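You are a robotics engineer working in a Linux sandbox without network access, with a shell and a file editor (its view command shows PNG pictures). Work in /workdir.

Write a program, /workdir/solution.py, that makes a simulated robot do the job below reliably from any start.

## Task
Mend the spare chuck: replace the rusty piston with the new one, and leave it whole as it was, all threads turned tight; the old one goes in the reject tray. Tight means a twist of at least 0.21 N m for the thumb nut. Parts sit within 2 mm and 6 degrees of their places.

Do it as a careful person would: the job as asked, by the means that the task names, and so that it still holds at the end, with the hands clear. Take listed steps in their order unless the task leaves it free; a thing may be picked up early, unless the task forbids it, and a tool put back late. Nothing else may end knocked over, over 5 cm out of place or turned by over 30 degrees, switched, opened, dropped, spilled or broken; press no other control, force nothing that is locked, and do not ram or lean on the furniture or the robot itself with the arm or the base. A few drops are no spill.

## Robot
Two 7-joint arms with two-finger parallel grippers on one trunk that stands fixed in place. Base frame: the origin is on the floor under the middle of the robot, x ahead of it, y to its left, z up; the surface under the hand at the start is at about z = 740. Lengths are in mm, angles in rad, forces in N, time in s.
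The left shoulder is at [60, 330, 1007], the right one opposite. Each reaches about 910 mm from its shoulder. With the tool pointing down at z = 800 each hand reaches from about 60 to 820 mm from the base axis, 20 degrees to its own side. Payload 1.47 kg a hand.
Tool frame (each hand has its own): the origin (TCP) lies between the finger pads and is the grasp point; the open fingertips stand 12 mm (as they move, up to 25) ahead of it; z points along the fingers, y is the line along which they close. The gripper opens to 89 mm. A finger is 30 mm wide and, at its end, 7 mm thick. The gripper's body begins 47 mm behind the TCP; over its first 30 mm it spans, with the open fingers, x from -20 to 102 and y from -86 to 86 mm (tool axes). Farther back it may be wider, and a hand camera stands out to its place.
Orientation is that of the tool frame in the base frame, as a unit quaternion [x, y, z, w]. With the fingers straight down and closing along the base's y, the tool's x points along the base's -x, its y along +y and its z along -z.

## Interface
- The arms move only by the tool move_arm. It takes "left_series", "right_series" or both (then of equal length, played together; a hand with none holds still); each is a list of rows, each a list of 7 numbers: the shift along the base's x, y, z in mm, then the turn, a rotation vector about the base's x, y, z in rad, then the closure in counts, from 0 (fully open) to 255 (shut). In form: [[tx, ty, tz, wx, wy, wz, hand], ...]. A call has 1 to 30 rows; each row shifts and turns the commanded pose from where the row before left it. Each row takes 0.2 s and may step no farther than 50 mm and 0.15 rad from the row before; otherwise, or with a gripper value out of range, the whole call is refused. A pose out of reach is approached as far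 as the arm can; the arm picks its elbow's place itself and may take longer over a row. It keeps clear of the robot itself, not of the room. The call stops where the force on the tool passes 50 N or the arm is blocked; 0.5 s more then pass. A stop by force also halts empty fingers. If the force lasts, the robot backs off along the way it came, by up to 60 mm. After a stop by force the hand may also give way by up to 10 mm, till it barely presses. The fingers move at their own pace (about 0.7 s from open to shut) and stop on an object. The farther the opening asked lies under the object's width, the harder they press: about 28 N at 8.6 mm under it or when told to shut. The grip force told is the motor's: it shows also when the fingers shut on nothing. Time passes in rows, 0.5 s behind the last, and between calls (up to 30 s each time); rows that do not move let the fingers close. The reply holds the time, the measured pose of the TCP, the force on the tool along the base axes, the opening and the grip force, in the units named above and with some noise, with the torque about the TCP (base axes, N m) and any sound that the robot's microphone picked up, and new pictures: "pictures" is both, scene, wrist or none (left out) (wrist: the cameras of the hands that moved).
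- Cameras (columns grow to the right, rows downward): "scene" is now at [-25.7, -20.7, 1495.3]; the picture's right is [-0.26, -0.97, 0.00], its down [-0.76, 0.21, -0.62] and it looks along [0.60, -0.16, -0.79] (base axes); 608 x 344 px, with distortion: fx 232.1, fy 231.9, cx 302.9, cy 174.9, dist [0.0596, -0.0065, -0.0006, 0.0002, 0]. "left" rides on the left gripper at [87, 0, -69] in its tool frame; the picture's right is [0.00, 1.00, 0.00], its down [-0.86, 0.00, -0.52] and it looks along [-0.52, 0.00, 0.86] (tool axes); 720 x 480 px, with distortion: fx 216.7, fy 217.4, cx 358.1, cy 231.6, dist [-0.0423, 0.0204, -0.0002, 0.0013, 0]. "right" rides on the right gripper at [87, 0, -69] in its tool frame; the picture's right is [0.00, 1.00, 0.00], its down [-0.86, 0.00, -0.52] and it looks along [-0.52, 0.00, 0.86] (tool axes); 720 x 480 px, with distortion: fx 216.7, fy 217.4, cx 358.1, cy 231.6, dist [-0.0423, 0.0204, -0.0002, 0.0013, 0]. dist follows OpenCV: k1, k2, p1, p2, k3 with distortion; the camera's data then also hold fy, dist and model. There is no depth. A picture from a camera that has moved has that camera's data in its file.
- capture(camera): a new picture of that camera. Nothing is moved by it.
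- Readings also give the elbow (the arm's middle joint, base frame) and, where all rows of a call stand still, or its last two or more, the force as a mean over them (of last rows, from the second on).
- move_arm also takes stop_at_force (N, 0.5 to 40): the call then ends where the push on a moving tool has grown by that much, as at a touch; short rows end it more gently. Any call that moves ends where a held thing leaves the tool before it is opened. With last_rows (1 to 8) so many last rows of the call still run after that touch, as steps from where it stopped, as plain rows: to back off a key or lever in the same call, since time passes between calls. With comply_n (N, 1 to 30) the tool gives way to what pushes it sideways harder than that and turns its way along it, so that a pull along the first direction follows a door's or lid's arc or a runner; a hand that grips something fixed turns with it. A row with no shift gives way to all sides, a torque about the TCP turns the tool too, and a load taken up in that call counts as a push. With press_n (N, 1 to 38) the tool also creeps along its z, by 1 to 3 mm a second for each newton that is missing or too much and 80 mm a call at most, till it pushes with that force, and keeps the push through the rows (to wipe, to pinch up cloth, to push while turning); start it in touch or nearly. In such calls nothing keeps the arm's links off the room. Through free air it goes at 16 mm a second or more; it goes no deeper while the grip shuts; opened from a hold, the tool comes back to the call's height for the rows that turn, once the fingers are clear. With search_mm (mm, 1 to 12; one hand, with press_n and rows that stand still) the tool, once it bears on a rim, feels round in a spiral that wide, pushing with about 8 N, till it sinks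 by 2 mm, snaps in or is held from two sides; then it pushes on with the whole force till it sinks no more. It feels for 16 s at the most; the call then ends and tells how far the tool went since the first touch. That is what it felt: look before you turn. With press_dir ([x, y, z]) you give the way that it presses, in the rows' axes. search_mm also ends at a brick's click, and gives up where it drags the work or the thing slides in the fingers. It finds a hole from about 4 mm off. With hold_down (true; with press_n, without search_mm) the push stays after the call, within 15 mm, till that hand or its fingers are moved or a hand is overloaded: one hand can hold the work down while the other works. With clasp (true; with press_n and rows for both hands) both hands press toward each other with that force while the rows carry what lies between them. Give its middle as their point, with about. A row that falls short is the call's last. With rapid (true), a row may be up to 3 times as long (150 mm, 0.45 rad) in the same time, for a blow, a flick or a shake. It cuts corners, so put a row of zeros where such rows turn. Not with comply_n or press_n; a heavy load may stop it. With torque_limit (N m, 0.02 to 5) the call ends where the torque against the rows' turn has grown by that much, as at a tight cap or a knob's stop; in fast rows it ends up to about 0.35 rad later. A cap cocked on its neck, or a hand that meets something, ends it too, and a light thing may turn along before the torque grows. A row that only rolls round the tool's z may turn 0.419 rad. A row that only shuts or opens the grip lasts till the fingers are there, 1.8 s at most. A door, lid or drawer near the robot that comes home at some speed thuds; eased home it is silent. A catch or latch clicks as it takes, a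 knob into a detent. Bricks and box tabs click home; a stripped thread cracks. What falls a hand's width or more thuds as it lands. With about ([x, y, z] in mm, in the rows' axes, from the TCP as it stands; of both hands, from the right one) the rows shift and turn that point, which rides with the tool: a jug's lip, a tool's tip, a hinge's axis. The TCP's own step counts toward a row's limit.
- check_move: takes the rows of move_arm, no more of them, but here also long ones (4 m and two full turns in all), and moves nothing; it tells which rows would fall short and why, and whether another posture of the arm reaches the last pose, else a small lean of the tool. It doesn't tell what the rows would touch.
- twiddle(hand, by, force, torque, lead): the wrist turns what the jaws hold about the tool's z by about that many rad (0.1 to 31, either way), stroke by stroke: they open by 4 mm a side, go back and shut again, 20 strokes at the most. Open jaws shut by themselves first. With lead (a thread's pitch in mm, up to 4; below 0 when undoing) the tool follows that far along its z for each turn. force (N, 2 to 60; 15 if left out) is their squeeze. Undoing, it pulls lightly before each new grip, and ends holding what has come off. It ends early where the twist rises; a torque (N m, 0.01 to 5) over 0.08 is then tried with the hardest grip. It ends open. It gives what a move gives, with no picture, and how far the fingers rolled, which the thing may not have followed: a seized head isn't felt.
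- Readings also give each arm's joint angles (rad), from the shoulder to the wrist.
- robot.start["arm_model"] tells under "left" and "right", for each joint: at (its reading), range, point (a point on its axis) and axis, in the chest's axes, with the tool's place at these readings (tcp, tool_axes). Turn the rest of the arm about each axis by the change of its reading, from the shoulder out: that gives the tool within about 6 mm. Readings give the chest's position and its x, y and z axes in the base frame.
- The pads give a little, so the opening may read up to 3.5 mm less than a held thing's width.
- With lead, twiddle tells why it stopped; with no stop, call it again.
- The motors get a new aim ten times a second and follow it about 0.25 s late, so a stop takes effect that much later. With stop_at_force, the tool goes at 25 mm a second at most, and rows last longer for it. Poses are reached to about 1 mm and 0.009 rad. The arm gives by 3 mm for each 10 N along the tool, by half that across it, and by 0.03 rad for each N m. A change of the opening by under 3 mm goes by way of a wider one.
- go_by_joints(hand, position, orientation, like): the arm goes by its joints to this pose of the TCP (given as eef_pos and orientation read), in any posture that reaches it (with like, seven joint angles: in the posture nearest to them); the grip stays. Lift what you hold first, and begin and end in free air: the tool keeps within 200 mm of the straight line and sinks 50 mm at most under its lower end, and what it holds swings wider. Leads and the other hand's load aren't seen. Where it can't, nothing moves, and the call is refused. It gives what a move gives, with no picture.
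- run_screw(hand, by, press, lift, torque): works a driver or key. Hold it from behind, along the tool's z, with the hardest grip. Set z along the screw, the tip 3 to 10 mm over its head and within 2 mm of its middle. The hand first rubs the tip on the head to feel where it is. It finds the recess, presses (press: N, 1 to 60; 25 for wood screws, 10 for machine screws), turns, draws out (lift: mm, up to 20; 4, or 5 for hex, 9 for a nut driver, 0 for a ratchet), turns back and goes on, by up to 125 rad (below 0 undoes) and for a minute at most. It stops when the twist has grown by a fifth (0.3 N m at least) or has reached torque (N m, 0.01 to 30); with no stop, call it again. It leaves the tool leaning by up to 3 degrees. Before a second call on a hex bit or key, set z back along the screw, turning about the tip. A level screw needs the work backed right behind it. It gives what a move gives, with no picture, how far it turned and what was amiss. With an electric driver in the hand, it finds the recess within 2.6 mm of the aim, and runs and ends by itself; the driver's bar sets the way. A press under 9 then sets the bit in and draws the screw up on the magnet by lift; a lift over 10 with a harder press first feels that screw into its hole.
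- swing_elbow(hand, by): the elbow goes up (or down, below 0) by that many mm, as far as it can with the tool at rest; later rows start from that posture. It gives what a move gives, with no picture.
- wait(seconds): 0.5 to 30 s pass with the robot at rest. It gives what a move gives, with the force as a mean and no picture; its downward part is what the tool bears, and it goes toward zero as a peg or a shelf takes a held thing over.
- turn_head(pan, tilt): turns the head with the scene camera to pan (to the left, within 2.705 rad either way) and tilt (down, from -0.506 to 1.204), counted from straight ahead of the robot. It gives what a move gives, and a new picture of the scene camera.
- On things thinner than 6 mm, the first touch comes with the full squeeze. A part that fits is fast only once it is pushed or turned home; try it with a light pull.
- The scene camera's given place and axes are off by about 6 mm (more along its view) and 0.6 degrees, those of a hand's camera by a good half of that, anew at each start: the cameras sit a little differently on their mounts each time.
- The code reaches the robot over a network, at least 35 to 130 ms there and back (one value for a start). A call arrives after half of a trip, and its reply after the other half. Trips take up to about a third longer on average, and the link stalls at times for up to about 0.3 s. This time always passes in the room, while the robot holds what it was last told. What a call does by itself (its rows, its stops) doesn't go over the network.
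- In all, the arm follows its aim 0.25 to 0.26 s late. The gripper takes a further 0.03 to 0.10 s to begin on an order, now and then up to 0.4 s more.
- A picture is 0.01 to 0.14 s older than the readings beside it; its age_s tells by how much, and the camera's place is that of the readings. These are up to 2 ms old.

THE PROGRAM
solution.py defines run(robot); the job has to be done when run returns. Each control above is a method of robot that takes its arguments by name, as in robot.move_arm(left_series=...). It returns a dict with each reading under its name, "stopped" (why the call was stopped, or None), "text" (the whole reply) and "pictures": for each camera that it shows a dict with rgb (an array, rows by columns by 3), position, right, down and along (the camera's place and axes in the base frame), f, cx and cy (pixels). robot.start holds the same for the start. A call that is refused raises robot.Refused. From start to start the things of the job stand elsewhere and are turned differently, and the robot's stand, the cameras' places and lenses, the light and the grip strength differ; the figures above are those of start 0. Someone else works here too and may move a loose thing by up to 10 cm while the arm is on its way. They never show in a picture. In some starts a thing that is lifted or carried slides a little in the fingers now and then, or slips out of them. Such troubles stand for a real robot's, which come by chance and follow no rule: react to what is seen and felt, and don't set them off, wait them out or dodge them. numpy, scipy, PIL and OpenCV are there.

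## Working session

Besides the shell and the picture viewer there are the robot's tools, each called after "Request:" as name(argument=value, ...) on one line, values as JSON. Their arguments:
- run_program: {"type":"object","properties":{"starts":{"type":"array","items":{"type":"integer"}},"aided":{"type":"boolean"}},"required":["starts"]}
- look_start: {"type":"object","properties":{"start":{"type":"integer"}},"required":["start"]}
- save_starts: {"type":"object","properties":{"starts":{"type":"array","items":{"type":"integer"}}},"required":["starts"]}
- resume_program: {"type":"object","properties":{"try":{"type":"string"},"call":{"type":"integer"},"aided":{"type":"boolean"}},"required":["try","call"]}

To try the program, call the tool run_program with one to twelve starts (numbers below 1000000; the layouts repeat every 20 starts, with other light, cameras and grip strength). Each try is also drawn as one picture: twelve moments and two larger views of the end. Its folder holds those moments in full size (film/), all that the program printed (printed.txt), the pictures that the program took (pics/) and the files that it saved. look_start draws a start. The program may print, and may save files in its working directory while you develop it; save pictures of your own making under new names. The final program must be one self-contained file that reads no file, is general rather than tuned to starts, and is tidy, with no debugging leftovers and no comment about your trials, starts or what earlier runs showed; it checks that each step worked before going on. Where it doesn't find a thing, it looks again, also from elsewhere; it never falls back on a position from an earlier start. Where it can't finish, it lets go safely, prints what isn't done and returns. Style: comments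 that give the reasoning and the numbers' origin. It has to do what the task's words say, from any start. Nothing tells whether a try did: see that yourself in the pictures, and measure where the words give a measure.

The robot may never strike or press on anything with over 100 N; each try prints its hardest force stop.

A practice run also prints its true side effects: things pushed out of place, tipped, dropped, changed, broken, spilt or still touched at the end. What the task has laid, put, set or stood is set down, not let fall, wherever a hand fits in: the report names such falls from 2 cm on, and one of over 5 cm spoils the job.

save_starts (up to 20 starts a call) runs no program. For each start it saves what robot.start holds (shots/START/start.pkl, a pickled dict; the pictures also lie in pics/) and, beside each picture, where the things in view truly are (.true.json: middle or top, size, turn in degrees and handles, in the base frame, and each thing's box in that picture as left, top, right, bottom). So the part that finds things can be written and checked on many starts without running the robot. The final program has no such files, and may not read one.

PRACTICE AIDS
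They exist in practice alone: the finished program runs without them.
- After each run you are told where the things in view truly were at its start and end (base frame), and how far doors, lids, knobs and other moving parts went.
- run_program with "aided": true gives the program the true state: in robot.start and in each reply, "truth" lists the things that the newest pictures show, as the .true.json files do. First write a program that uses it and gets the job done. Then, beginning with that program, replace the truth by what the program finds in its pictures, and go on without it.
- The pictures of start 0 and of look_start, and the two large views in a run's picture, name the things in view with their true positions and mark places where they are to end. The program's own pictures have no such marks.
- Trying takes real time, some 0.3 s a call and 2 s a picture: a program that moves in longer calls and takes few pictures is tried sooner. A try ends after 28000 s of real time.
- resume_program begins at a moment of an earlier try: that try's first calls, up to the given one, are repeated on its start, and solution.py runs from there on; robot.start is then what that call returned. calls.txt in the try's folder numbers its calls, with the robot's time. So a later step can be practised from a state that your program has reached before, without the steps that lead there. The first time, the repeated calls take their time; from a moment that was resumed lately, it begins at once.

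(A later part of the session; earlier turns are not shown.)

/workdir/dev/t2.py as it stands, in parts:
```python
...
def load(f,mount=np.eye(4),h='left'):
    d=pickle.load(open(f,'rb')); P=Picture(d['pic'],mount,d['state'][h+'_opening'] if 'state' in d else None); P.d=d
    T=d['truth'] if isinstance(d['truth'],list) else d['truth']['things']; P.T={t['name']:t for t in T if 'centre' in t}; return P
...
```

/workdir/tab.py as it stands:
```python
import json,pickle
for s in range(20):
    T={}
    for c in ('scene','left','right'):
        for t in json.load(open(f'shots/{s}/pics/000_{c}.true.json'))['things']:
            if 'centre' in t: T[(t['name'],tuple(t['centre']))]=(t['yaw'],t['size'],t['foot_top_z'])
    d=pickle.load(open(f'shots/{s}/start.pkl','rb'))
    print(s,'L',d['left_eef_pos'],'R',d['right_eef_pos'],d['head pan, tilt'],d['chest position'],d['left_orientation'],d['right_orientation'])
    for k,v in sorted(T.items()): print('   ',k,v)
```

```bash
cd /workdir && cat dev/src/20_picture.py && cat dev/t2.py && cat dev/lib1.py
```

```text
# ---------------------------------------------------------------------------
# Pictures and the fitting of shapes to them
# ---------------------------------------------------------------------------

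FULLY_OPEN = 88.8


def tip_length(opening):
    """How far the fingertips stand ahead of the TCP (measured by touch on a flat surface)."""
    return np.interp(opening, [0, 16, 30, 40, 54, 68, FULLY_OPEN], [24.5, 25.5, 24.9, 24.2, 22.2, 19.2, 12.4])


def hand_blocks(opening):
    """The hand in its tool frame: pads, finger backs, knuckles, links, and last the body."""
    tip, half = tip_length(opening), opening / 2
    blocks = []
    for side in (-1, 1):
        for hx, inner, outer, z0, z1 in [(15, half, half + 7.5, tip - 45, tip),
                                         (13, half + 4, half + 14, tip - 50, tip - 18),
                                         (16, half + 4, half + 27, tip - 66, tip - 40),
                                         (19, half + 10, max(half + 42, 72), tip - 95, tip - 58)]:
            blocks.append(Block(hx, (outer - inner) / 2, z0, z1, 0, side * (inner + outer) / 2))
    return blocks


class Picture:
    """A picture with its lens and the camera's pose, corrected by the mount's error if known."""

    def __init__(self, data, mount=np.eye(4), opening=None):
        self.rgb = np.asarray(data["rgb"])
        self.focal = np.array([data["f"], data.get("fy", data["f"])], float)
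        self.centre = np.array([data["cx"], data["cy"]], float)
        self.dist = np.array(data.get("dist", np.zeros(5)), float)
        self.given = pose(data["position"])
        self.given[:3, :3] = np.array([data["right"], data["down"], data["along"]], float).T
        self.camera = self.given @ mount
        # On a log scale an edge is as strong in the shade as in the light.
        self.log = np.log(cv2.GaussianBlur(self.rgb.astype(np.float32), (0, 0), 0.7) + 25)
        self.clear = np.ones(self.rgb.shape[:2], np.uint8)
        if opening is not None:
            self._mask_hand(inv(CAMERA_ON_TOOL @ mount), opening)

    def _mask_hand(self, to_camera, opening):
        for block in hand_blocks(opening):
            corners = [(x, y, z) for x, y in block.uprights(None) for z in (block.z0, block.z1)]
            hull = cv2.convexHull(self.pixels(carried(to_camera, corners)).astype(np.int32))
            cv2.fillConvexPoly(self.clear, hull, 0)
        # The gripper's body fills the picture's foot.
        self.clear[int(self.pixels(carried(to_camera, [(45, 0, -52)]))[0, 1]):] = 0
        self.clear = cv2.erode(self.clear, np.ones((5, 5), np.uint8), borderValue=0)

    def pixels(self, points):
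        """Pixels of points given in the camera's frame."""
        xy = np.clip(points[..., :2] / np.maximum(points[..., 2:], 1.0), -2.5, 2.5)
        x, y = xy[..., 0], xy[..., 1]
        k1, k2, p1, p2, k3 = self.dist
        r = x * x + y * y
        grow = 1 + r * (k1 + r * (k2 + r * k3))
        bent = np.stack([x * grow + 2 * p1 * x * y + p2 * (r + 2 * x * x),
                         y * grow + p1 * (r + 2 * y * y) + 2 * p2 * x * y], -1)
        return bent * self.focal + self.centre

    def project(self, points):
        return self.pixels(carried(inv(self.camera), points))

    def on_plane(self, pixels, z):
        """The points at height z that these pixels show."""
        lens = np.array([[self.focal[0], 0, self.centre[0]], [0, self.focal[1], self.centre[1]], [0, 0, 1]])
        xy = cv2.undistortPoints(np.array(pixels, float).reshape(-1, 1, 2), lens, self.dist)[:, 0]
        rays = np.c_[xy, np.ones(len(xy))] @ self.camera[:3, :3].T
        eye = self.camera[:3, 3]
        return eye + rays * ((z - eye[2]) / np.minimum(rays[:, 2], -1e-3))[:, None]

    @staticmethod
    def sample(image, pixels, how=cv2.INTER_LINEAR):
        pixels = pixels.astype(np.float32)
        grid = pixels if pixels.ndim == 3 else pixels[None]
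        return cv2.remap(image, grid, None, how).reshape(pixels.shape[:-1] + image.shape[2:])

    def shows(self, pixels):
        return self.sample(self.clear, pixels, cv2.INTER_NEAREST) > 0

    def match_edges(self, shape, to_camera, reach, behind=None):
        """Looks across each visible edge of the shape, within reach pixels, for an edge of the picture."""
        points, ways = shape.edges(inv(to_camera)[:3, 3])
        at = self.pixels(carried(to_camera, points))
        along = self.pixels(carried(to_camera, points + ways)) - at
        length = norm(along, axis=1)
        keep = self.shows(at) & (length > 0.05)
        if behind is not None:
            to_other = inv(behind[1]) @ self.camera
            keep &= ~behind[0].hides(carried(to_other @ to_camera, points), to_other[:3, 3])
        if keep.sum() < 12:
            return None
        points, at, along, length = points[keep], at[keep], along[keep] / length[keep, None], length[keep]
        across = along[:, ::-1] * (1, -1)
        offsets = np.arange(-reach - 1.5, reach + 1.6, 0.5)
        lines = at[:, None] + offsets[:, None] * across[:, None]
        left, middle, right = (self.sample(self.log, lines + k * along[:, None]) for k in (-1, 0, 1))
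        profile = (left + middle + right) / 3
        # Only the part of a change that runs across the edge counts, so that crossing edges don't.
        step = norm(profile[:, 4:] - profile[:, :-4], axis=2)
        step = np.maximum(step - norm(right - left, axis=2)[:, 2:-2], 0) * self.shows(lines[:, 2:-2])
        offsets = offsets[3:-3]
        before, here, after = step[:, :-2], step[:, 1:-1], step[:, 2:]
        merit = np.sqrt(np.minimum(here, 0.5)) * (here >= before) * (here > after) * np.exp(-(offsets / reach) ** 2)
        best = np.arange(len(at)), merit.argmax(axis=1)
        bend = np.minimum(before[best] - 2 * here[best] + after[best], -1e-6)
        offset = offsets[best[1]] + np.clip(0.25 * (before[best] - after[best]) / bend, -0.25, 0.25)
        # Grain makes steps of up to 0.03; from 0.12 on an edge is beyond doubt.
        sure = np.clip((here[best] - 0.03) / 0.09, 0, 1) * (merit[best] > 0)
        return Match(points, at + offset[:, None] * across, across, offset, sure, length / length.mean())


Match = namedtuple("Match", "points found across offset sure length")
CAMERA_ON_TOOL = pose((87, 0, -69), (0, -np.arcsin(0.518), 0)) @ spin(np.pi / 2)


def fit_edges(shape, pictures, to_camera, start, spread, reaches=(7, 5, 3, 2, 1.5), behind=None):
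    """Finds the numbers x for which the shape, put at to_camera(x, picture), lies on the pictures' edges.

    spread tells how far each number is likely to be from its start. Gives x and the share of the
    shape's visible edges that the pictures bear out.
    """
    start, spread = np.array(start, float), np.array(spread, float)
    x = start.copy()
    for reach in (*reaches, None):
        matches = [(p, p.match_edges(shape, to_camera(x, p), reach or 1.5, behind)) for p in pictures]
        matches = [(p, m) for p, m in matches if m is not None]
        if not matches:
            return x, 0.0
        offset, sure, length = (np.concatenate([m[i] for _, m in matches]) for i in (3, 4, 5))
        if reach is None:
            return x, float(np.average(sure * np.exp(-(offset / 1.0) ** 2), weights=length))

        def misses(x):
            return np.concatenate([((p.pixels(carried(to_camera(x, p), m.points)) - m.found) * m.across).sum(axis=1)
                                   for p, m in matches])
        miss = misses(x)
        slopes = np.stack([(misses(x + d) - miss) * 100 for d in np.diag(spread) / 100], 1)
        move = np.zeros(len(x))
        for _ in range(4):
            weight = sure * length / (1 + ((miss + slopes @ move) / (0.3 * reach)) ** 2) ** 2
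            move = -np.linalg.solve(slopes.T * weight @ slopes + np.eye(len(x)),
                                    slopes.T @ (weight * miss) + (x - start) / spread)
        x = x + move * spread


import sys,pickle,glob,time
exec(open('dev/src/10_geometry.py').read()+open('dev/src/20_picture.py').read())
from PIL import Image
np.set_printoptions(precision=2,suppress=True,linewidth=160)
def load(f,mount=np.eye(4),h='left'):
    d=pickle.load(open(f,'rb')); P=Picture(d['pic'],mount,d['state'][h+'_opening'] if 'state' in d else None); P.d=d
    T=d['truth'] if isinstance(d['truth'],list) else d['truth']['things']; P.T={t['name']:t for t in T if 'centre' in t}; return P
def draw(P,shape,T,sc=3,box=None,pad=15):
    tc=inv(P.camera)@T; pts,_=shape.edges(inv(tc)[:3,3]); px=P.pixels(carried(tc,pts))
    if box is None: box=[*np.maximum(px.min(0)-pad,0).astype(int),*(px.max(0)+pad).astype(int)]
    x0,y0,x1,y1=box; a=(255*(P.rgb/255.)**0.7).astype(np.uint8); a=np.where((cv2.Canny(P.clear*255,50,50)>0)[...,None],np.uint8([255,0,255]),a)
    a=cv2.resize(a[y0:y1,x0:x1],None,fx=sc,fy=sc,interpolation=cv2.INTER_CUBIC)
    for u in px: cv2.circle(a,(int(round((u[0]-x0+.5)*sc-.5)),int(round((u[1]-y0+.5)*sc-.5))),1,(0,255,0),-1)
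    return np.ascontiguousarray(a[::-1,::-1])
def sheet(ims,cols,out='pics/a.png'):
    h=max(a.shape[0] for a in ims); w=max(a.shape[1] for a in ims); M=np.zeros((h*((len(ims)+cols-1)//cols),w*cols,3),np.uint8)
    for i,a in enumerate(ims): M[i//cols*h:i//cols*h+a.shape[0],i%cols*w:i%cols*w+a.shape[1]]=a
    Image.fromarray(M).save(out)
def whole(bx=45,by=100,bz=10,hx=35,hy=80,br=24,bt=62.5,nr=15,nt=69.2,nh=57,nc=9,hr=9,nb=4.3,ct=50):
    return Shape([Block(bx,by,0,bz),Block(hx,hy,bz,40),Block(27,80,40,ct),Round(br,ct,bt)]+[s for y in(-60,60) for s in (Round(nc,ct,nh,0,y),Round(nr,nh,nt,0,y))],
      [Round(hr,40,bt)]+[Round(nb,50,nt,0,y) for y in(-60,60)],pitch=3)
def red(P):
    a=P.rgb.astype(np.float32); return (a[...,0]>1.5*a[...,1]+10)&(a[...,0]>1.5*a[...,2]+10)
def calib(pics,W,C0):
    Ts=[]
    for P in pics:
        v,u=np.nonzero(red(P)); X=P.on_plane(np.c_[u,v],790)[:,:2]; X=X[(abs(X-C0[:2,3])<[50,100]).all(1)]
        c=cv2.minAreaRect(X.astype(np.float32))[0]
        x,sc=fit_edges(W,[P],lambda x,p:inv(p.given)@pose(x[:3],x[3:]),[*c,740,0,0,0],[5,5,5,.01,.01,.02],reaches=(9,7,5,3,2,1.5))
        Ts.append(inv(P.given)@pose(x[:3],x[3:]))
    tc=lambda x,p: inv(p.given@pose(x[:3],x[3:6]))@pose(x[6:9],(0,0,x[9]))
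    pts=W.rims[::15]
    r=least_squares(lambda x:np.r_[np.concatenate([(P.pixels(carried(tc(x,P),pts))-P.pixels(carried(T,pts))).ravel() for P,T in zip(pics,Ts)]),(x[8]-740)*100,x[9]*1e5],np.r_[np.zeros(6),C0[:3,3],0])
    return fit_edges(W,pics,tc,r.x,[3,3,3,.01,.01,.01,3,3,.001,.00001],reaches=(3,2,1.5,1.5))
if __name__=='__main__':
    W=whole(); M={}; ims=[]
    for s in (1,2,3,4,5,6,7,8,9,11,13,14):
        pics=[load(f'runs/009_start{s}/snap_cal{i}.pkl') for i in range(5)]
        C0=pose([*pics[0].T['chuck cover']['centre'][:2],740]); t=time.time()
        x,sc=calib(pics,W,C0); M[s]=x
        print(s,x[:3],np.degrees(x[3:6]),x[6:9]-C0[:3,3],round(np.degrees(x[9]),2),round(sc,2),round(time.time()-t,1))
        if s in(1,8):
            for i in(0,1): ims.append(draw(load(f'runs/009_start{s}/snap_cal{i}.pkl',pose(x[:3],x[3:6])),W,C0,2.5,(180,90,540,420)))
    pickle.dump(M,open('dev/mounts.pkl','wb')); sheet(ims,2)
import numpy as np, cv2, pickle, time
from scipy.spatial.transform import Rotation as Rot
DOWN = Rot.from_quat([0,1,0,0])
def yaw(a,pitch=0): return Rot.from_rotvec([0,0,a])*Rot.from_rotvec([0,pitch,0])*DOWN
def V(*a): return np.array(a,float)
class Arm:
    def __init__(s, robot, h):
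        s.r=robot; s.h=h; s.last=robot.start; s.p=s.pos.copy()
        s.g=(1-s.last[h+'_opening']/88.8)*255 if s.last[h+'_grip_force']<2 else 255
        s.g=float(np.clip(s.g,0,255))
        rv=(s.rot*DOWN.inv()).as_euler('ZYX'); s.yaw=rv[0]; s.R=s.rot
        if h=='left' and s.yaw<-0.6: s.yaw+=2*np.pi
    @property
    def pos(s): return np.array(s.last[s.h+'_eef_pos'],float)
    @property
    def rot(s): return Rot.from_quat(s.last[s.h+'_orientation'])
    def call(s,name,**k):
        r=getattr(s.r,name)(**k)
        if 'left_eef_pos' in r: s.last=r
        ex={k:v for k,v in r.items() if not k.startswith(('left','right','chest','head','stopped')) and k not in('text','pictures','truth','time','taken')}
        if ex: print('   >>',ex)
        return r
    def rows(s,rows,**k):
        while rows:
            r=s.call('move_arm',**{s.h+'_series':[[float(x) for x in w] for w in rows[:30]]},**k); rows=rows[30:]
            if r['stopped']: break
        return r
    def go(s,p=None,a=None,pitch=0,open=None,step=40,still=0,**k):
        if open is not None: s.g=float(np.clip((1-open/88.8)*255,0,255))
        p=s.p if p is None else np.array(p,float); d=p-s.p
        a0=s.yaw; a=a0 if a is None else a
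        e=(s.R*DOWN.inv()).as_euler('ZYX'); p0=e[1]
        n=int(max(1,np.ceil(np.linalg.norm(d)/step),np.ceil(np.hypot(a-a0,pitch-p0)/0.13)))
        rows=[]
        for i in range(1,n+1):
            R=yaw(a0+(a-a0)*i/n,p0+(pitch-p0)*i/n); rows.append([*(d/n),*(R*s.R.inv()).as_rotvec(),s.g]); s.R=R
        s.yaw=a
        r=s.rows(rows+[[0]*6+[s.g]]*still,**k)
        if r['stopped'] and np.linalg.norm(d)>0:
            u=d/np.linalg.norm(d); s.p=s.p+u*((s.pos-s.p)@u)
        else: s.p=p
        return r
    def by(s,d,**k): return s.go(s.p+np.array(d,float),**k)
    def roll(s,ang,dz=0,rate=0.41,still=0,**k):
        n=int(np.ceil(abs(ang)/rate))
        r=s.rows([[0,0,dz/n,0,0,ang/n,s.g]]*n+[[0]*6+[s.g]]*still,**k)
        if r['stopped']:
            m=(s.rot*DOWN.inv()).as_euler('ZYX')[0]
            done=(m-s.yaw-ang/2+np.pi)%(2*np.pi)-np.pi+ang/2
            dz*=done/ang; ang=done
        s.yaw+=ang; s.R=Rot.from_rotvec([0,0,ang])*s.R; s.p=s.p+[0,0,dz]
        return r
    def grip(s,w,still=0): 
        s.g=float(np.clip((1-w/88.8)*255,0,255)); return s.rows([[0]*6+[s.g]]*(1+still))
    def settle(s,p,tol=0.45,n=4):
        p=np.array(p,float)
        for i in range(n):
            e=p-s.pos
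            if np.hypot(*e[:2])<tol and abs(e[2])<0.9: break
            s.by(e*0.7)
    def show(s,tag=''):
        r=s.last; h=s.h
        print(tag,'t',r['time'],r[h+'_eef_pos'],np.round((s.rot*DOWN.inv()).as_euler('ZYX'),3),'F',r.get(h+'_mean force',r[h+'_wrist_force']),'M',r[h+'_moment'],'op',r[h+'_opening'],r[h+'_grip_force'],'J7',r[h+'_joint angles'][6],(r['stopped'] or '')[:70])
    def snap(s,tag,only=None):
        r=s.r.capture(camera=s.h)
        pickle.dump({'pic':r['pictures'][s.h],'state':{k:v for k,v in s.last.items() if k not in('pictures','arm_model')},'truth':r.get('truth')},open(f'snap_{tag}.pkl','wb'))
        for t in r['truth'] if isinstance(r['truth'],list) else r['truth']['things']:
            if 'centre' in t and only and only in t['name']: print('    ',t['name'],t['centre'],t['size'],t['yaw'],t['tilt'],t['foot_top_z'])
        return r
```

```bash
cd /workdir && cat solution.py && python3 tab.py && nproc && free -g
```

```text
import numpy as np, cv2, pickle, time
from scipy.spatial.transform import Rotation as Rot
DOWN = Rot.from_quat([0,1,0,0])
def yaw(a,pitch=0): return Rot.from_rotvec([0,0,a])*Rot.from_rotvec([0,pitch,0])*DOWN
def V(*a): return np.array(a,float)
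class Arm:
    def __init__(s, robot, h):
        s.r=robot; s.h=h; s.last=robot.start; s.p=s.pos.copy()
        s.g=(1-s.last[h+'_opening']/88.8)*255 if s.last[h+'_grip_force']<2 else 255
        s.g=float(np.clip(s.g,0,255))
        rv=(s.rot*DOWN.inv()).as_euler('ZYX'); s.yaw=rv[0]; s.R=s.rot
        if h=='left' and s.yaw<-0.6: s.yaw+=2*np.pi
    @property
    def pos(s): return np.array(s.last[s.h+'_eef_pos'],float)
    @property
    def rot(s): return Rot.from_quat(s.last[s.h+'_orientation'])
    def call(s,name,**k):
        r=getattr(s.r,name)(**k)
        if 'left_eef_pos' in r: s.last=r
        ex={k:v for k,v in r.items() if not k.startswith(('left','right','chest','head','stopped')) and k not in('text','pictures','truth','time','taken')}
        if ex: print('   >>',ex)
        return r
    def rows(s,rows,**k):
        while rows:
            r=s.call('move_arm',**{s.h+'_series':[[float(x) for x in w] for w in rows[:30]]},**k); rows=rows[30:]
            if r['stopped']: break
        return r
    def go(s,p=None,a=None,pitch=0,open=None,step=40,still=0,**k):
        if open is not None: s.g=float(np.clip((1-open/88.8)*255,0,255))
        p=s.p if p is None else np.array(p,float); d=p-s.p
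        a0=s.yaw; a=a0 if a is None else a
        e=(s.R*DOWN.inv()).as_euler('ZYX'); p0=e[1]
        n=int(max(1,np.ceil(np.linalg.norm(d)/step),np.ceil(np.hypot(a-a0,pitch-p0)/0.13)))
        rows=[]
        for i in range(1,n+1):
            R=yaw(a0+(a-a0)*i/n,p0+(pitch-p0)*i/n); rows.append([*(d/n),*(R*s.R.inv()).as_rotvec(),s.g]); s.R=R
        s.yaw=a
        r=s.rows(rows+[[0]*6+[s.g]]*still,**k)
        if r['stopped'] and np.linalg.norm(d)>0:
            u=d/np.linalg.norm(d); s.p=s.p+u*((s.pos-s.p)@u)
        else: s.p=p
        return r
    def by(s,d,**k): return s.go(s.p+np.array(d,float),**k)
    def roll(s,ang,dz=0,rate=0.41,still=0,**k):
        n=int(np.ceil(abs(ang)/rate))
        r=s.rows([[0,0,dz/n,0,0,ang/n,s.g]]*n+[[0]*6+[s.g]]*still,**k)
        if r['stopped']:
            m=(s.rot*DOWN.inv()).as_euler('ZYX')[0]
            done=(m-s.yaw-ang/2+np.pi)%(2*np.pi)-np.pi+ang/2
            dz*=done/ang; ang=done
        s.yaw+=ang; s.R=Rot.from_rotvec([0,0,ang])*s.R; s.p=s.p+[0,0,dz]
        return r
    def grip(s,w,still=0): 
        s.g=float(np.clip((1-w/88.8)*255,0,255)); return s.rows([[0]*6+[s.g]]*(1+still))
    def settle(s,p,tol=0.45,n=4):
        p=np.array(p,float)
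        for i in range(n):
            e=p-s.pos
            if np.hypot(*e[:2])<tol and abs(e[2])<0.9: break
            s.by(e*0.7)
    def show(s,tag=''):
        r=s.last; h=s.h
        print(tag,'t',r['time'],r[h+'_eef_pos'],np.round((s.rot*DOWN.inv()).as_euler('ZYX'),3),'F',r.get(h+'_mean force',r[h+'_wrist_force']),'M',r[h+'_moment'],'op',r[h+'_opening'],r[h+'_grip_force'],'J7',r[h+'_joint angles'][6],(r['stopped'] or '')[:70])
    def snap(s,tag,only=None):
        r=s.r.capture(camera=s.h)
        pickle.dump({'pic':r['pictures'][s.h],'state':{k:v for k,v in s.last.items() if k not in('pictures','arm_model')},'truth':r.get('truth')},open(f'snap_{tag}.pkl','wb'))
        for t in r['truth'] if isinstance(r['truth'],list) else r['truth']['things']:
            if 'centre' in t and only and only in t['name']: print('    ',t['name'],t['centre'],t['size'],t['yaw'],t['tilt'],t['foot_top_z'])
        return r
def tr(r,name):
    T=r['truth'] if isinstance(r['truth'],list) else r['truth']['things']
    c=[t for t in T if t['name']==name and 'centre' in t]
    return c[0] if c else None
def run(robot):
    L=Arm(robot,'left'); R=Arm(robot,'right')
    c=V(*tr(robot.start,'chuck cover')['centre'][:2]); p=V(*tr(robot.start,'new piston')['centre'][:2])
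    R.go([300,-480,1000]); L.go([300,480,1000])
    r=robot.turn_head(pan=0.1,tilt=0.9); pickle.dump({'pic':r['pictures']['scene'],'truth':r['truth']},open('snap_scene.pkl','wb'))
    L.go([*(c-[60,0]),980]); L.snap('over','new')
    for i,(a,z) in enumerate([(0,860),(1.57,860),(3.14,860),(4.71,860),(5.7,900)]):
        L.go([*c,z]); 
        if a!=L.yaw: L.roll(a-L.yaw)
        L.snap(f'cal{i}')
    L.roll(-L.yaw)
    for k in range(2):
        for j in range(3):
            L.go([*p,850],open=88); L.go([*p,815]); t=tr(L.snap(f'pv{k}{j}','new'),'new piston')
            if t is None or t['tilt']>10: return
            q=V(*t['centre'][:2]); d=np.linalg.norm(q-p); p=q
            if d<3: break
            L.by([0,0,35])
        L.go([*p,815],open=34); L.go([*p,788]); L.settle([*p,788]); L.grip(0); L.show('new')
        L.by([0,0,75]); L.show('up'); L.snap(f'h{k}0','new')
        L.go([*c,863]); L.show('over'); L.snap(f'h{k}1','new')
        p=c+[-150,60+40*k]
        L.go([*p,863]); L.go([*p,800]); L.show('back'); L.snap(f'h{k}2','new')
        L.by([0,0,-16],step=1.5,stop_at_force=3); L.show('down'); L.grip(34); L.by([0,0,60])
    L.snap('end','new')
0 L [448.4, 114.8, 1002.0] R [420.2, -194.0, 1008.7] [-0.265, 0.902] [-0.1, -0.2, 1007.0] [0.0, 1.0, 0.0, 0.0] [0.0, 1.0, 0.0, 0.0]
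    ('chuck cover', (610.0, 0.0, 791.0)) (-90.0, [160.0, 54.0, 23.0], [780.0, 803.0])
    ('leaflet', (834.0, 51.0, 873.0)) (-77.0, [420.0, 193.0, 265.0], [740.0, 1005.0])
    ('new piston', (527.0, -99.0, 764.0)) (-76.0, [44.0, 44.0, 47.0], [740.0, 787.0])
    ('reject tray', (585.0, -250.0, 752.0)) (-90.0, [150.0, 110.0, 25.0], [740.0, 765.0])
    ('rusty piston', (610.0, 0.0, 784.0)) (-90.0, [44.0, 44.0, 47.0], [760.0, 807.0])
    ('thumb nut', (610.0, -60.0, 799.0)) (-90.0, [30.0, 30.0, 19.0], [790.0, 809.0])
    ('thumb nut', (610.0, 60.0, 799.0)) (-90.0, [30.0, 30.0, 19.0], [790.0, 809.0])
1 L [457.1, 276.5, 1059.3] R [359.5, -155.2, 1105.5] [-0.154, 0.913] [-0.1, -0.0, 1007.0] [0.0, 1.0, 0.0, 0.0] [0.0, 1.0, 0.0, 0.0]
    ('chuck cover', (560.0, 50.0, 791.0)) (-90.0, [160.0, 54.0, 23.0], [780.0, 803.0])
    ('new piston', (695.0, 162.0, 764.0)) (148.0, [44.0, 44.0, 47.0], [740.0, 787.0])
    ('reject tray', (535.0, -200.0, 752.0)) (-90.0, [150.0, 110.0, 25.0], [740.0, 765.0])
    ('rusty piston', (560.0, 50.0, 784.0)) (-90.0, [44.0, 44.0, 47.0], [760.0, 807.0])
    ('thumb nut', (560.0, -10.0, 799.0)) (-90.0, [30.0, 30.0, 19.0], [790.0, 809.0])
    ('thumb nut', (560.0, 110.0, 799.0)) (-90.0, [30.0, 30.0, 19.0], [790.0, 809.0])
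2 L [512.0, 327.5, 1006.9] R [383.4, -80.7, 1106.5] [0.068, 0.96] [0.1, -0.1, 1006.9] [0.0, 1.0, 0.0, 0.0] [0.0, 1.0, 0.0, 0.0]
    ('chuck cover', (560.0, 100.0, 791.0)) (-90.0, [160.0, 54.0, 23.0], [780.0, 803.0])
    ('leaflet', (817.0, 122.0, 873.0)) (-93.0, [420.0, 193.0, 265.0], [740.0, 1005.0])
    ('new piston', (359.0, 139.0, 764.0)) (89.0, [44.0, 44.0, 47.0], [740.0, 787.0])
    ('reject tray', (535.0, -150.0, 752.0)) (-90.0, [150.0, 110.0, 25.0], [740.0, 765.0])
    ('rusty piston', (560.0, 100.0, 784.0)) (-90.0, [44.0, 44.0, 47.0], [760.0, 807.0])
    ('thumb nut', (560.0, 40.0, 799.0)) (-90.0, [30.0, 30.0, 19.0], [790.0, 809.0])
    ('thumb nut', (560.0, 160.0, 799.0)) (-90.0, [30.0, 30.0, 19.0], [790.0, 809.0])
3 L [435.1, 309.4, 1012.7] R [443.3, -133.2, 1060.6] [-0.178, 0.967] [0.2, -0.1, 1007.0] [0.0, 1.0, 0.0, 0.0] [0.0, 1.0, 0.0, 0.0]
    ('chuck cover', (610.0, 100.0, 791.0)) (-90.0, [160.0, 54.0, 23.0], [780.0, 803.0])
    ('new piston', (491.0, 117.0, 764.0)) (-114.0, [44.0, 44.0, 47.0], [740.0, 787.0])
    ('reject tray', (585.0, -150.0, 752.0)) (-90.0, [150.0, 110.0, 25.0], [740.0, 765.0])
    ('rusty piston', (610.0, 100.0, 784.0)) (-90.0, [44.0, 44.0, 47.0], [760.0, 807.0])
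    ('thumb nut', (610.0, 40.0, 799.0)) (-90.0, [30.0, 30.0, 19.0], [790.0, 809.0])
    ('thumb nut', (610.0, 160.0, 799.0)) (-90.0, [30.0, 30.0, 19.0], [790.0, 809.0])
4 L [429.6, 246.1, 1005.5] R [434.8, -158.9, 1071.7] [-0.005, 0.93] [0.1, 0.1, 1006.9] [0.0, 1.0, 0.0, 0.0] [0.001, 1.0, 0.0, 0.001]
    ('chuck cover', (560.0, 100.0, 791.0)) (-90.0, [160.0, 54.0, 23.0], [780.0, 803.0])
    ('leaflet', (750.0, 19.0, 873.0)) (-80.0, [420.0, 193.0, 265.0], [740.0, 1005.0])
    ('new piston', (441.0, 52.0, 764.0)) (-160.0, [44.0, 44.0, 47.0], [740.0, 787.0])
    ('reject tray', (535.0, -150.0, 752.0)) (-90.0, [150.0, 110.0, 25.0], [740.0, 765.0])
    ('rusty piston', (560.0, 100.0, 784.0)) (-90.0, [44.0, 44.0, 47.0], [760.0, 807.0])
    ('thumb nut', (560.0, 40.0, 799.0)) (-90.0, [30.0, 30.0, 19.0], [790.0, 809.0])
    ('thumb nut', (560.0, 160.0, 799.0)) (-90.0, [30.0, 30.0, 19.0], [790.0, 809.0])
5 L [417.2, 200.2, 1015.0] R [363.4, -146.0, 1091.0] [-0.049, 0.867] [-0.2, 0.1, 1007.0] [0.0, 1.0, 0.0, 0.0] [0.0, 1.0, 0.0, 0.0]
    ('chuck cover', (610.0, 0.0, 791.0)) (-90.0, [160.0, 54.0, 23.0], [780.0, 803.0])
    ('new piston', (683.0, 153.0, 764.0)) (-108.0, [44.0, 44.0, 47.0], [740.0, 787.0])
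    ('reject tray', (585.0, -250.0, 752.0)) (-90.0, [150.0, 110.0, 25.0], [740.0, 765.0])
    ('rusty piston', (610.0, 0.0, 784.0)) (-90.0, [44.0, 44.0, 47.0], [760.0, 807.0])
    ('thumb nut', (610.0, -60.0, 799.0)) (-90.0, [30.0, 30.0, 19.0], [790.0, 809.0])
    ('thumb nut', (610.0, 60.0, 799.0)) (-90.0, [30.0, 30.0, 19.0], [790.0, 809.0])
6 L [415.4, 204.1, 1073.0] R [440.7, -141.1, 1053.3] [-0.033, 0.829] [0.1, -0.1, 1007.1] [0.0, 1.0, 0.0, 0.0] [0.0, 1.0, 0.0, 0.0]
    ('chuck cover', (610.0, 100.0, 791.0)) (-90.0, [160.0, 54.0, 23.0], [780.0, 803.0])
    ('new piston', (754.0, 128.0, 764.0)) (-108.0, [44.0, 44.0, 47.0], [740.0, 787.0])
    ('reject tray', (585.0, -150.0, 752.0)) (-90.0, [150.0, 110.0, 25.0], [740.0, 765.0])
    ('rusty piston', (610.0, 100.0, 784.0)) (-90.0, [44.0, 44.0, 47.0], [760.0, 807.0])
    ('thumb nut', (610.0, 40.0, 799.0)) (-90.0, [30.0, 30.0, 19.0], [790.0, 809.0])
    ('thumb nut', (610.0, 160.0, 799.0)) (-90.0, [30.0, 30.0, 19.0], [790.0, 809.0])
7 L [424.0, 185.6, 1021.1] R [423.3, -187.1, 1024.9] [-0.188, 0.932] [-0.2, -0.1, 1007.0] [0.0, 1.0, 0.0, 0.0] [0.0, 1.0, 0.0, 0.0]
    ('chuck cover', (610.0, 0.0, 791.0)) (-90.0, [160.0, 54.0, 23.0], [780.0, 803.0])
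    ('leaflet', (792.0, -99.0, 873.0)) (-89.0, [420.0, 193.0, 265.0], [740.0, 1005.0])
    ('new piston', (541.0, 205.0, 764.0)) (-88.0, [44.0, 44.0, 47.0], [740.0, 787.0])
    ('reject tray', (585.0, -250.0, 752.0)) (-90.0, [150.0, 110.0, 25.0], [740.0, 765.0])
    ('thumb nut', (610.0, -60.0, 799.0)) (-90.0, [30.0, 30.0, 19.0], [790.0, 809.0])
    ('thumb nut', (610.0, 60.0, 799.0)) (-90.0, [30.0, 30.0, 19.0], [790.0, 809.0])
8 L [393.2, 244.2, 1072.9] R [382.8, -82.3, 1070.3] [-0.019, 0.876] [0.0, 0.1, 1007.1] [0.0, 1.0, 0.0, 0.001] [0.0, 1.0, 0.0, 0.0]
    ('chuck cover', (610.0, 150.0, 791.0)) (-90.0, [160.0, 54.0, 23.0], [780.0, 803.0])
    ('new piston', (675.0, 320.0, 764.0)) (22.0, [44.0, 44.0, 47.0], [740.0, 787.0])
    ('reject tray', (585.0, -100.0, 752.0)) (-90.0, [150.0, 110.0, 25.0], [740.0, 765.0])
    ('rusty piston', (610.0, 150.0, 784.0)) (-90.0, [44.0, 44.0, 47.0], [760.0, 807.0])
    ('thumb nut', (610.0, 90.0, 799.0)) (-90.0, [30.0, 30.0, 19.0], [790.0, 809.0])
    ('thumb nut', (610.0, 210.0, 799.0)) (-90.0, [30.0, 30.0, 19.0], [790.0, 809.0])
9 L [373.9, 272.8, 1078.6] R [389.6, -39.5, 1046.4] [0.08, 0.873] [0.1, -0.1, 1007.0] [0.0, 1.0, 0.0, 0.0] [0.0, 1.0, 0.0, 0.0]
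    ('chuck cover', (560.0, 150.0, 791.0)) (-90.0, [160.0, 54.0, 23.0], [780.0, 803.0])
    ('new piston', (656.0, 363.0, 764.0)) (-113.0, [44.0, 44.0, 47.0], [740.0, 787.0])
    ('reject tray', (535.0, -100.0, 752.0)) (-90.0, [150.0, 110.0, 25.0], [740.0, 765.0])
    ('rusty piston', (560.0, 150.0, 784.0)) (-90.0, [44.0, 44.0, 47.0], [760.0, 807.0])
    ('thumb nut', (560.0, 90.0, 799.0)) (-90.0, [30.0, 30.0, 19.0], [790.0, 809.0])
    ('thumb nut', (560.0, 210.0, 799.0)) (-90.0, [30.0, 30.0, 19.0], [790.0, 809.0])
10 L [419.1, 196.7, 1017.1] R [436.1, -155.2, 1060.4] [0.084, 0.913] [-0.1, -0.0, 1007.1] [0.0, 1.0, 0.0, 0.0] [0.001, 1.0, 0.0, 0.001]
    ('chuck cover', (560.0, 100.0, 791.0)) (-90.0, [160.0, 54.0, 23.0], [780.0, 803.0])
    ('new piston', (470.0, 149.0, 764.0)) (-76.0, [44.0, 44.0, 47.0], [740.0, 787.0])
    ('reject tray', (535.0, -150.0, 752.0)) (-90.0, [150.0, 110.0, 25.0], [740.0, 765.0])
    ('rusty piston', (560.0, 100.0, 784.0)) (-90.0, [44.0, 44.0, 47.0], [760.0, 807.0])
    ('thumb nut', (560.0, 40.0, 799.0)) (-90.0, [30.0, 30.0, 19.0], [790.0, 809.0])
    ('thumb nut', (560.0, 160.0, 799.0)) (-90.0, [30.0, 30.0, 19.0], [790.0, 809.0])
11 L [424.1, 185.3, 1078.7] R [378.5, -99.5, 1082.2] [0.007, 0.874] [0.0, -0.0, 1006.9] [0.0, 1.0, 0.0, 0.0] [0.0, 1.0, 0.0, 0.0]
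    ('chuck cover', (610.0, 50.0, 791.0)) (-90.0, [160.0, 54.0, 23.0], [780.0, 803.0])
    ('leaflet', (767.0, 99.0, 873.0)) (-87.0, [420.0, 193.0, 265.0], [740.0, 1005.0])
    ('new piston', (524.0, 317.0, 764.0)) (-102.0, [44.0, 44.0, 47.0], [740.0, 787.0])
    ('reject tray', (585.0, -200.0, 752.0)) (-90.0, [150.0, 110.0, 25.0], [740.0, 765.0])
    ('rusty piston', (610.0, 50.0, 784.0)) (-90.0, [44.0, 44.0, 47.0], [760.0, 807.0])
    ('thumb nut', (610.0, -10.0, 799.0)) (-90.0, [30.0, 30.0, 19.0], [790.0, 809.0])
    ('thumb nut', (610.0, 110.0, 799.0)) (-90.0, [30.0, 30.0, 19.0], [790.0, 809.0])
12 L [362.0, 149.9, 1108.6] R [439.8, -143.8, 1048.3] [-0.033, 0.853] [-0.3, 0.1, 1006.9] [0.0, 1.0, 0.0, 0.0] [0.0, 1.0, 0.0, 0.0]
    ('chuck cover', (610.0, 0.0, 791.0)) (-90.0, [160.0, 54.0, 23.0], [780.0, 803.0])
    ('new piston', (564.0, 199.0, 764.0)) (165.0, [44.0, 44.0, 47.0], [740.0, 787.0])
    ('reject tray', (585.0, -250.0, 752.0)) (-90.0, [150.0, 110.0, 25.0], [740.0, 765.0])
    ('rusty piston', (610.0, 0.0, 784.0)) (-90.0, [44.0, 44.0, 47.0], [760.0, 807.0])
    ('thumb nut', (610.0, -60.0, 799.0)) (-90.0, [30.0, 30.0, 19.0], [790.0, 809.0])
    ('thumb nut', (610.0, 60.0, 799.0)) (-90.0, [30.0, 30.0, 19.0], [790.0, 809.0])
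13 L [442.9, 242.5, 1088.3] R [550.2, -252.8, 1002.5] [-0.003, 0.817] [0.1, -0.0, 1006.9] [0.0, 1.0, 0.0, 0.0] [0.0, 1.0, 0.0, 0.0]
    ('chuck cover', (660.0, 50.0, 791.0)) (-90.0, [160.0, 54.0, 23.0], [780.0, 803.0])
    ('new piston', (691.0, 215.0, 764.0)) (92.0, [44.0, 44.0, 47.0], [740.0, 787.0])
    ('reject tray', (635.0, -200.0, 752.0)) (-90.0, [150.0, 110.0, 25.0], [740.0, 765.0])
    ('rusty piston', (660.0, 50.0, 784.0)) (-90.0, [44.0, 44.0, 47.0], [760.0, 807.0])
    ('thumb nut', (660.0, -10.0, 799.0)) (-90.0, [30.0, 30.0, 19.0], [790.0, 809.0])
    ('thumb nut', (660.0, 110.0, 799.0)) (-90.0, [30.0, 30.0, 19.0], [790.0, 809.0])
14 L [438.0, 149.2, 1000.7] R [523.6, -326.9, 1031.6] [-0.278, 0.988] [-0.2, 0.0, 1006.8] [0.0, 1.0, 0.0, 0.0] [0.0, 1.0, 0.001, 0.0]
    ('chuck cover', (560.0, -50.0, 791.0)) (-90.0, [160.0, 54.0, 23.0], [780.0, 803.0])
    ('leaflet', (840.0, -179.0, 873.0)) (-75.0, [420.0, 193.0, 265.0], [740.0, 1005.0])
    ('new piston', (420.0, 109.0, 764.0)) (-159.0, [44.0, 44.0, 47.0], [740.0, 787.0])
    ('reject tray', (535.0, -300.0, 752.0)) (-90.0, [150.0, 110.0, 25.0], [740.0, 765.0])
    ('rusty piston', (560.0, -50.0, 784.0)) (-90.0, [44.0, 44.0, 47.0], [760.0, 807.0])
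    ('thumb nut', (560.0, -110.0, 799.0)) (-90.0, [30.0, 30.0, 19.0], [790.0, 809.0])
    ('thumb nut', (560.0, 10.0, 799.0)) (-90.0, [30.0, 30.0, 19.0], [790.0, 809.0])
15 L [364.3, 143.6, 1082.6] R [362.5, -148.3, 1092.3] [-0.028, 0.951] [-0.1, 0.0, 1006.9] [0.0, 1.0, 0.0, 0.0] [0.0, 1.0, 0.0, 0.0]
    ('chuck cover', (560.0, 0.0, 791.0)) (-90.0, [160.0, 54.0, 23.0], [780.0, 803.0])
    ('new piston', (431.0, -6.0, 764.0)) (-152.0, [44.0, 44.0, 47.0], [740.0, 787.0])
    ('reject tray', (535.0, -250.0, 752.0)) (-90.0, [150.0, 110.0, 25.0], [740.0, 765.0])
    ('rusty piston', (560.0, 0.0, 784.0)) (-90.0, [44.0, 44.0, 47.0], [760.0, 807.0])
    ('thumb nut', (560.0, -60.0, 799.0)) (-90.0, [30.0, 30.0, 19.0], [790.0, 809.0])
    ('thumb nut', (560.0, 60.0, 799.0)) (-90.0, [30.0, 30.0, 19.0], [790.0, 809.0])
16 L [354.2, 167.6, 1106.0] R [437.4, -152.3, 1057.8] [0.028, 0.935] [-0.1, -0.1, 1007.1] [0.0, 1.0, 0.0, 0.0] [0.001, 1.0, 0.0, 0.001]
    ('chuck cover', (560.0, 50.0, 791.0)) (-90.0, [160.0, 54.0, 23.0], [780.0, 803.0])
    ('new piston', (440.0, 111.0, 764.0)) (-152.0, [44.0, 44.0, 47.0], [740.0, 787.0])
    ('reject tray', (535.0, -200.0, 752.0)) (-90.0, [150.0, 110.0, 25.0], [740.0, 765.0])
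    ('rusty piston', (560.0, 50.0, 784.0)) (-90.0, [44.0, 44.0, 47.0], [760.0, 807.0])
    ('thumb nut', (560.0, -10.0, 799.0)) (-90.0, [30.0, 30.0, 19.0], [790.0, 809.0])
    ('thumb nut', (560.0, 110.0, 799.0)) (-90.0, [30.0, 30.0, 19.0], [790.0, 809.0])
17 L [441.4, 139.5, 1003.4] R [415.1, -204.6, 1031.4] [-0.079, 0.904] [0.1, -0.0, 1007.0] [0.0, 1.0, 0.0, 0.0] [0.0, 1.0, 0.0, 0.0]
    ('chuck cover', (610.0, 0.0, 791.0)) (-90.0, [160.0, 54.0, 23.0], [780.0, 803.0])
    ('new piston', (453.0, 26.0, 764.0)) (-6.0, [44.0, 44.0, 47.0], [740.0, 787.0])
    ('reject tray', (585.0, -250.0, 752.0)) (-90.0, [150.0, 110.0, 25.0], [740.0, 765.0])
    ('rusty piston', (610.0, 0.0, 784.0)) (-90.0, [44.0, 44.0, 47.0], [760.0, 807.0])
    ('thumb nut', (610.0, -60.0, 799.0)) (-90.0, [30.0, 30.0, 19.0], [790.0, 809.0])
    ('thumb nut', (610.0, 60.0, 799.0)) (-90.0, [30.0, 30.0, 19.0], [790.0, 809.0])
18 L [362.4, 148.9, 1096.0] R [365.0, -141.7, 1104.2] [-0.072, 0.904] [-0.1, -0.0, 1007.0] [0.0, 1.0, 0.0, 0.0] [0.0, 1.0, 0.0, 0.0]
    ('chuck cover', (610.0, 0.0, 791.0)) (-90.0, [160.0, 54.0, 23.0], [780.0, 803.0])
    ('new piston', (454.0, 194.0, 764.0)) (89.0, [44.0, 44.0, 47.0], [740.0, 787.0])
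    ('reject tray', (585.0, -250.0, 752.0)) (-90.0, [150.0, 110.0, 25.0], [740.0, 765.0])
    ('rusty piston', (610.0, 0.0, 784.0)) (-90.0, [44.0, 44.0, 47.0], [760.0, 807.0])
    ('thumb nut', (610.0, -60.0, 799.0)) (-90.0, [30.0, 30.0, 19.0], [790.0, 809.0])
    ('thumb nut', (610.0, 60.0, 799.0)) (-90.0, [30.0, 30.0, 19.0], [790.0, 809.0])
19 L [422.6, 188.5, 1016.9] R [418.5, -197.9, 1015.4] [-0.037, 0.897] [-0.1, -0.0, 1007.0] [0.0, 1.0, 0.0, 0.0] [0.0, 1.0, 0.0, 0.0]
    ('chuck cover', (610.0, 50.0, 791.0)) (-90.0, [160.0, 54.0, 23.0], [780.0, 803.0])
    ('new piston', (468.0, 101.0, 764.0)) (20.0, [44.0, 44.0, 47.0], [740.0, 787.0])
    ('reject tray', (585.0, -200.0, 752.0)) (-90.0, [150.0, 110.0, 25.0], [740.0, 765.0])
    ('rusty piston', (610.0, 50.0, 784.0)) (-90.0, [44.0, 44.0, 47.0], [760.0, 807.0])
    ('thumb nut', (610.0, -10.0, 799.0)) (-90.0, [30.0, 30.0, 19.0], [790.0, 809.0])
    ('thumb nut', (610.0, 110.0, 799.0)) (-90.0, [30.0, 30.0, 19.0], [790.0, 809.0])
2
               total        used        free      shared  buff/cache   available
Mem:               3           0           3           0           0           3
Swap:              0           0           0
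```

```bash
cd /workdir && cat dev/mont.py && ls runs/009_start1 runs/006_start0 | head -120 && python3 -c "
import pickle,pprint
d=pickle.load(open('shots/4/start.pkl','rb'))
print(d.keys()); pprint.pprint(d['arm_model'],width=200,compact=True)
print({k:v for k,v in d['pictures']['left'].items() if k!='rgb'})
"; cat shots/4/pics/*scene.true.json | head -c 2500
```

```text
import sys,pickle,numpy as np,cv2
from PIL import Image
# usage: mont.py out cols scale [crop x0,y0,x1,y1|-] files
out,cols,sc,crop=sys.argv[1],int(sys.argv[2]),float(sys.argv[3]),sys.argv[4]
ims=[]
for f in sys.argv[5:]:
    a=pickle.load(open(f,'rb'))['pic']['rgb'] if f.endswith('pkl') else np.array(Image.open(f).convert('RGB'))
    flip=crop.startswith('f'); c=crop.lstrip('f')
    if c!='-':
        x0,y0,x1,y1=map(int,c.split(',')); a=a[y0:y1,x0:x1]
    if flip: a=a[::-1,::-1]
    a=cv2.resize(np.ascontiguousarray(a),None,fx=sc,fy=sc,interpolation=cv2.INTER_CUBIC if sc>1 else cv2.INTER_AREA)
    cv2.putText(a,'/'.join([f.split('/')[1][:18] if '/' in f else '',f.split('/')[-1]]),(3,12),0,0.4,(255,255,0),1)
    ims.append(a)
h=max(a.shape[0] for a in ims); w=max(a.shape[1] for a in ims)
M=np.zeros((h*((len(ims)+cols-1)//cols),w*cols,3),np.uint8)
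for i,a in enumerate(ims): M[i//cols*h:i//cols*h+a.shape[0],i%cols*w:i%cols*w+a.shape[1]]=a
Image.fromarray(M).save(out)
runs/006_start0:
calls.txt
film
film.png
pics
printed.txt
snap_cov0.pkl
snap_cov1.pkl
snap_cov2.pkl
snap_cov3.pkl
snap_cov4.pkl
snap_nutheld0.pkl
snap_nutheld1.pkl
snap_nutpark0.pkl
snap_nutpark1.pkl
snap_spr0.pkl
snap_spr1.pkl
snap_spr2.pkl
solution.py

runs/009_start1:
calls.txt
film
film.png
pics
printed.txt
snap_cal0.pkl
snap_cal1.pkl
snap_cal2.pkl
snap_cal3.pkl
snap_cal4.pkl
snap_end.pkl
snap_h00.pkl
snap_h01.pkl
snap_h02.pkl
snap_h10.pkl
snap_h11.pkl
snap_h12.pkl
snap_over.pkl
snap_pv00.pkl
snap_pv10.pkl
snap_pv11.pkl
snap_scene.pkl
solution.py
dict_keys(['stopped', 'text', 'time', 'left_eef_pos', 'left_orientation', 'left_wrist_force', 'left_moment', 'left_opening', 'left_grip_force', 'left_joint angles', 'left_elbow', 'right_eef_pos', 'right_orientation', 'right_wrist_force', 'right_moment', 'right_opening', 'right_grip_force', 'right_joint angles', 'right_elbow', 'chest position', 'chest axes', 'head pan, tilt', 'pictures', 'arm_model'])
{'left': {'at': [1.3254, -0.5873, -0.90094, 2.23769, -0.46461, 1.32366, -2.50455],
          'axis': [[0.0, 0.0, -1.0], [0.9701, 0.2429, 0.0], [0.1346, -0.5375, -0.8324], [0.4438, 0.7838, -0.4344], [-0.7794, 0.5768, 0.2445], [0.5949, 0.8038, 0.0001], [-0.0001, -0.0001, 1.0]],
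          'point': [[60.0, 330.0, 0.0], [60.0, 330.0, 0.0], [20.6, 487.5, 243.9], [67.1, 471.2, 262.0], [368.3, 291.4, 245.4], [368.3, 291.4, 245.4], [429.4, 246.2, 148.4]],
          'range': [[-3.05433, 3.05433], [-2.02458, 2.05949], [-3.05433, 3.05433], [-0.05236, 3.15905], [-3.05433, 3.05433], [-1.65806, 3.10669], [-3.05433, 3.05433]],
          'slides': [False, False, False, False, False, False, False],
          'tcp': [429.4, 246.2, -1.4],
          'tool_axes': [[-1.0, 0.0001, -0.0001], [0.0001, 1.0, 0.0001], [0.0001, 0.0001, -1.0]]},
 'right': {'at': [1.49051, -0.39392, -0.87406, 1.9703, -0.30229, 1.43693, -2.44364],
           'axis': [[0.0, 0.0, 1.0], [-0.9968, 0.0802, 0.0], [-0.0308, -0.3825, 0.9234], [-0.5828, 0.7574, 0.2943], [0.76, 0.6363, -0.1324], [-0.642, 0.7667, -0.0008], [0.0013, 0.0, -1.0]],
           'point': [[60.0, -330.0, 0.0], [60.0, -330.0, 0.0], [51.0, -442.1, 270.6], [93.6, -414.3, 283.5], [376.2, -207.7, 311.5], [376.2, -207.7, 311.5], [434.6, -158.9, 214.6]],
           'range': [[-3.05433, 3.05433], [-2.02458, 2.05949], [-3.05433, 3.05433], [-0.05236, 3.15905], [-3.05433, 3.05433], [-1.65806, 3.10669], [-3.05433, 3.05433]],
           'slides': [False, False, False, False, False, False, False],
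           'tcp': [434.8, -158.9, 64.8],
           'tool_axes': [[-1.0, 0.0009, -0.0013], [0.0009, 1.0, 0.0], [0.0013, 0.0, -1.0]]}}
{'position': array([ 343.2,  246.9, 1074.6]), 'right': array([-3.e-04,  1.e+00, -6.e-04]), 'down': array([8.551e-01, 6.000e-04, 5.183e-01]), 'along': array([ 5.183e-01, -4.000e-04, -8.551e-01]), 'f': 216.7, 'cx': 358.1, 'cy': 231.6, 'fy': 217.4, 'dist': array([-0.0423,  0.0204, -0.0002,  0.0013,  0.    ]), 'model': 'radial', 'age_s': 0.017}
{"time_s": 0.0, "things": [{"name": "new piston", "centre": [441.0, 52.0, 764.0], "size": [44.0, 44.0, 47.0], "yaw": -160.0, "tilt": 0, "foot_top_z": [740.0, 787.0], "box": [280, 187, 292, 200]}, {"name": "chuck cover", "centre": [560.0, 100.0, 791.0], "size": [160.0, 54.0, 23.0], "yaw": -90.0, "tilt": 0, "foot_top_z": [780.0, 803.0], "box": [251, 154, 295, 169]}, {"name": "thumb nut", "centre": [560.0, 160.0, 799.0], "size": [30.0, 30.0, 19.0], "yaw": -90.0, "tilt": 0, "foot_top_z": [790.0, 809.0], "box": [252, 155, 260, 163]}, {"name": "thumb nut", "centre": [560.0, 40.0, 799.0], "size": [30.0, 30.0, 19.0], "yaw": -90.0, "tilt": 0, "foot_top_z": [790.0, 809.0], "box": [285, 154, 293, 163]}, {"name": "rusty piston", "centre": [560.0, 100.0, 784.0], "size": [44.0, 44.0, 47.0], "yaw": -90.0, "tilt": 0, "foot_top_z": [760.0, 807.0]}, {"name": "reject tray", "top": [535.0, -150.0, 744.0], "size": [140.0, 100.0], "yaw": -90.0}, {"name": "reject tray", "centre": [535.0, -150.0, 752.0], "size": [150.0, 110.0, 25.0], "yaw": -90.0, "tilt": 0, "foot_top_z": [740.0, 765.0], "box": [319, 158, 362, 185]}, {"name": "leaflet", "centre": [750.0, 19.0, 873.0], "size": [420.0, 193.0, 265.0], "yaw": -80.0, "tilt": 0, "foot_top_z": [740.0, 1005.0], "box": [231, 64, 349, 158]}]}
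```

```bash
cd /workdir && python3 dev/mont.py pics/a.png 3 1 - shots/4/pics/*.png shots/11/pics/*.png shots/6/pics/*.png; ls shots/4/pics
```

```text
000_left.json
000_left.png
000_left.true.json
000_right.json
000_right.png
000_right.true.json
000_scene.json
000_scene.png
000_scene.true.json
```

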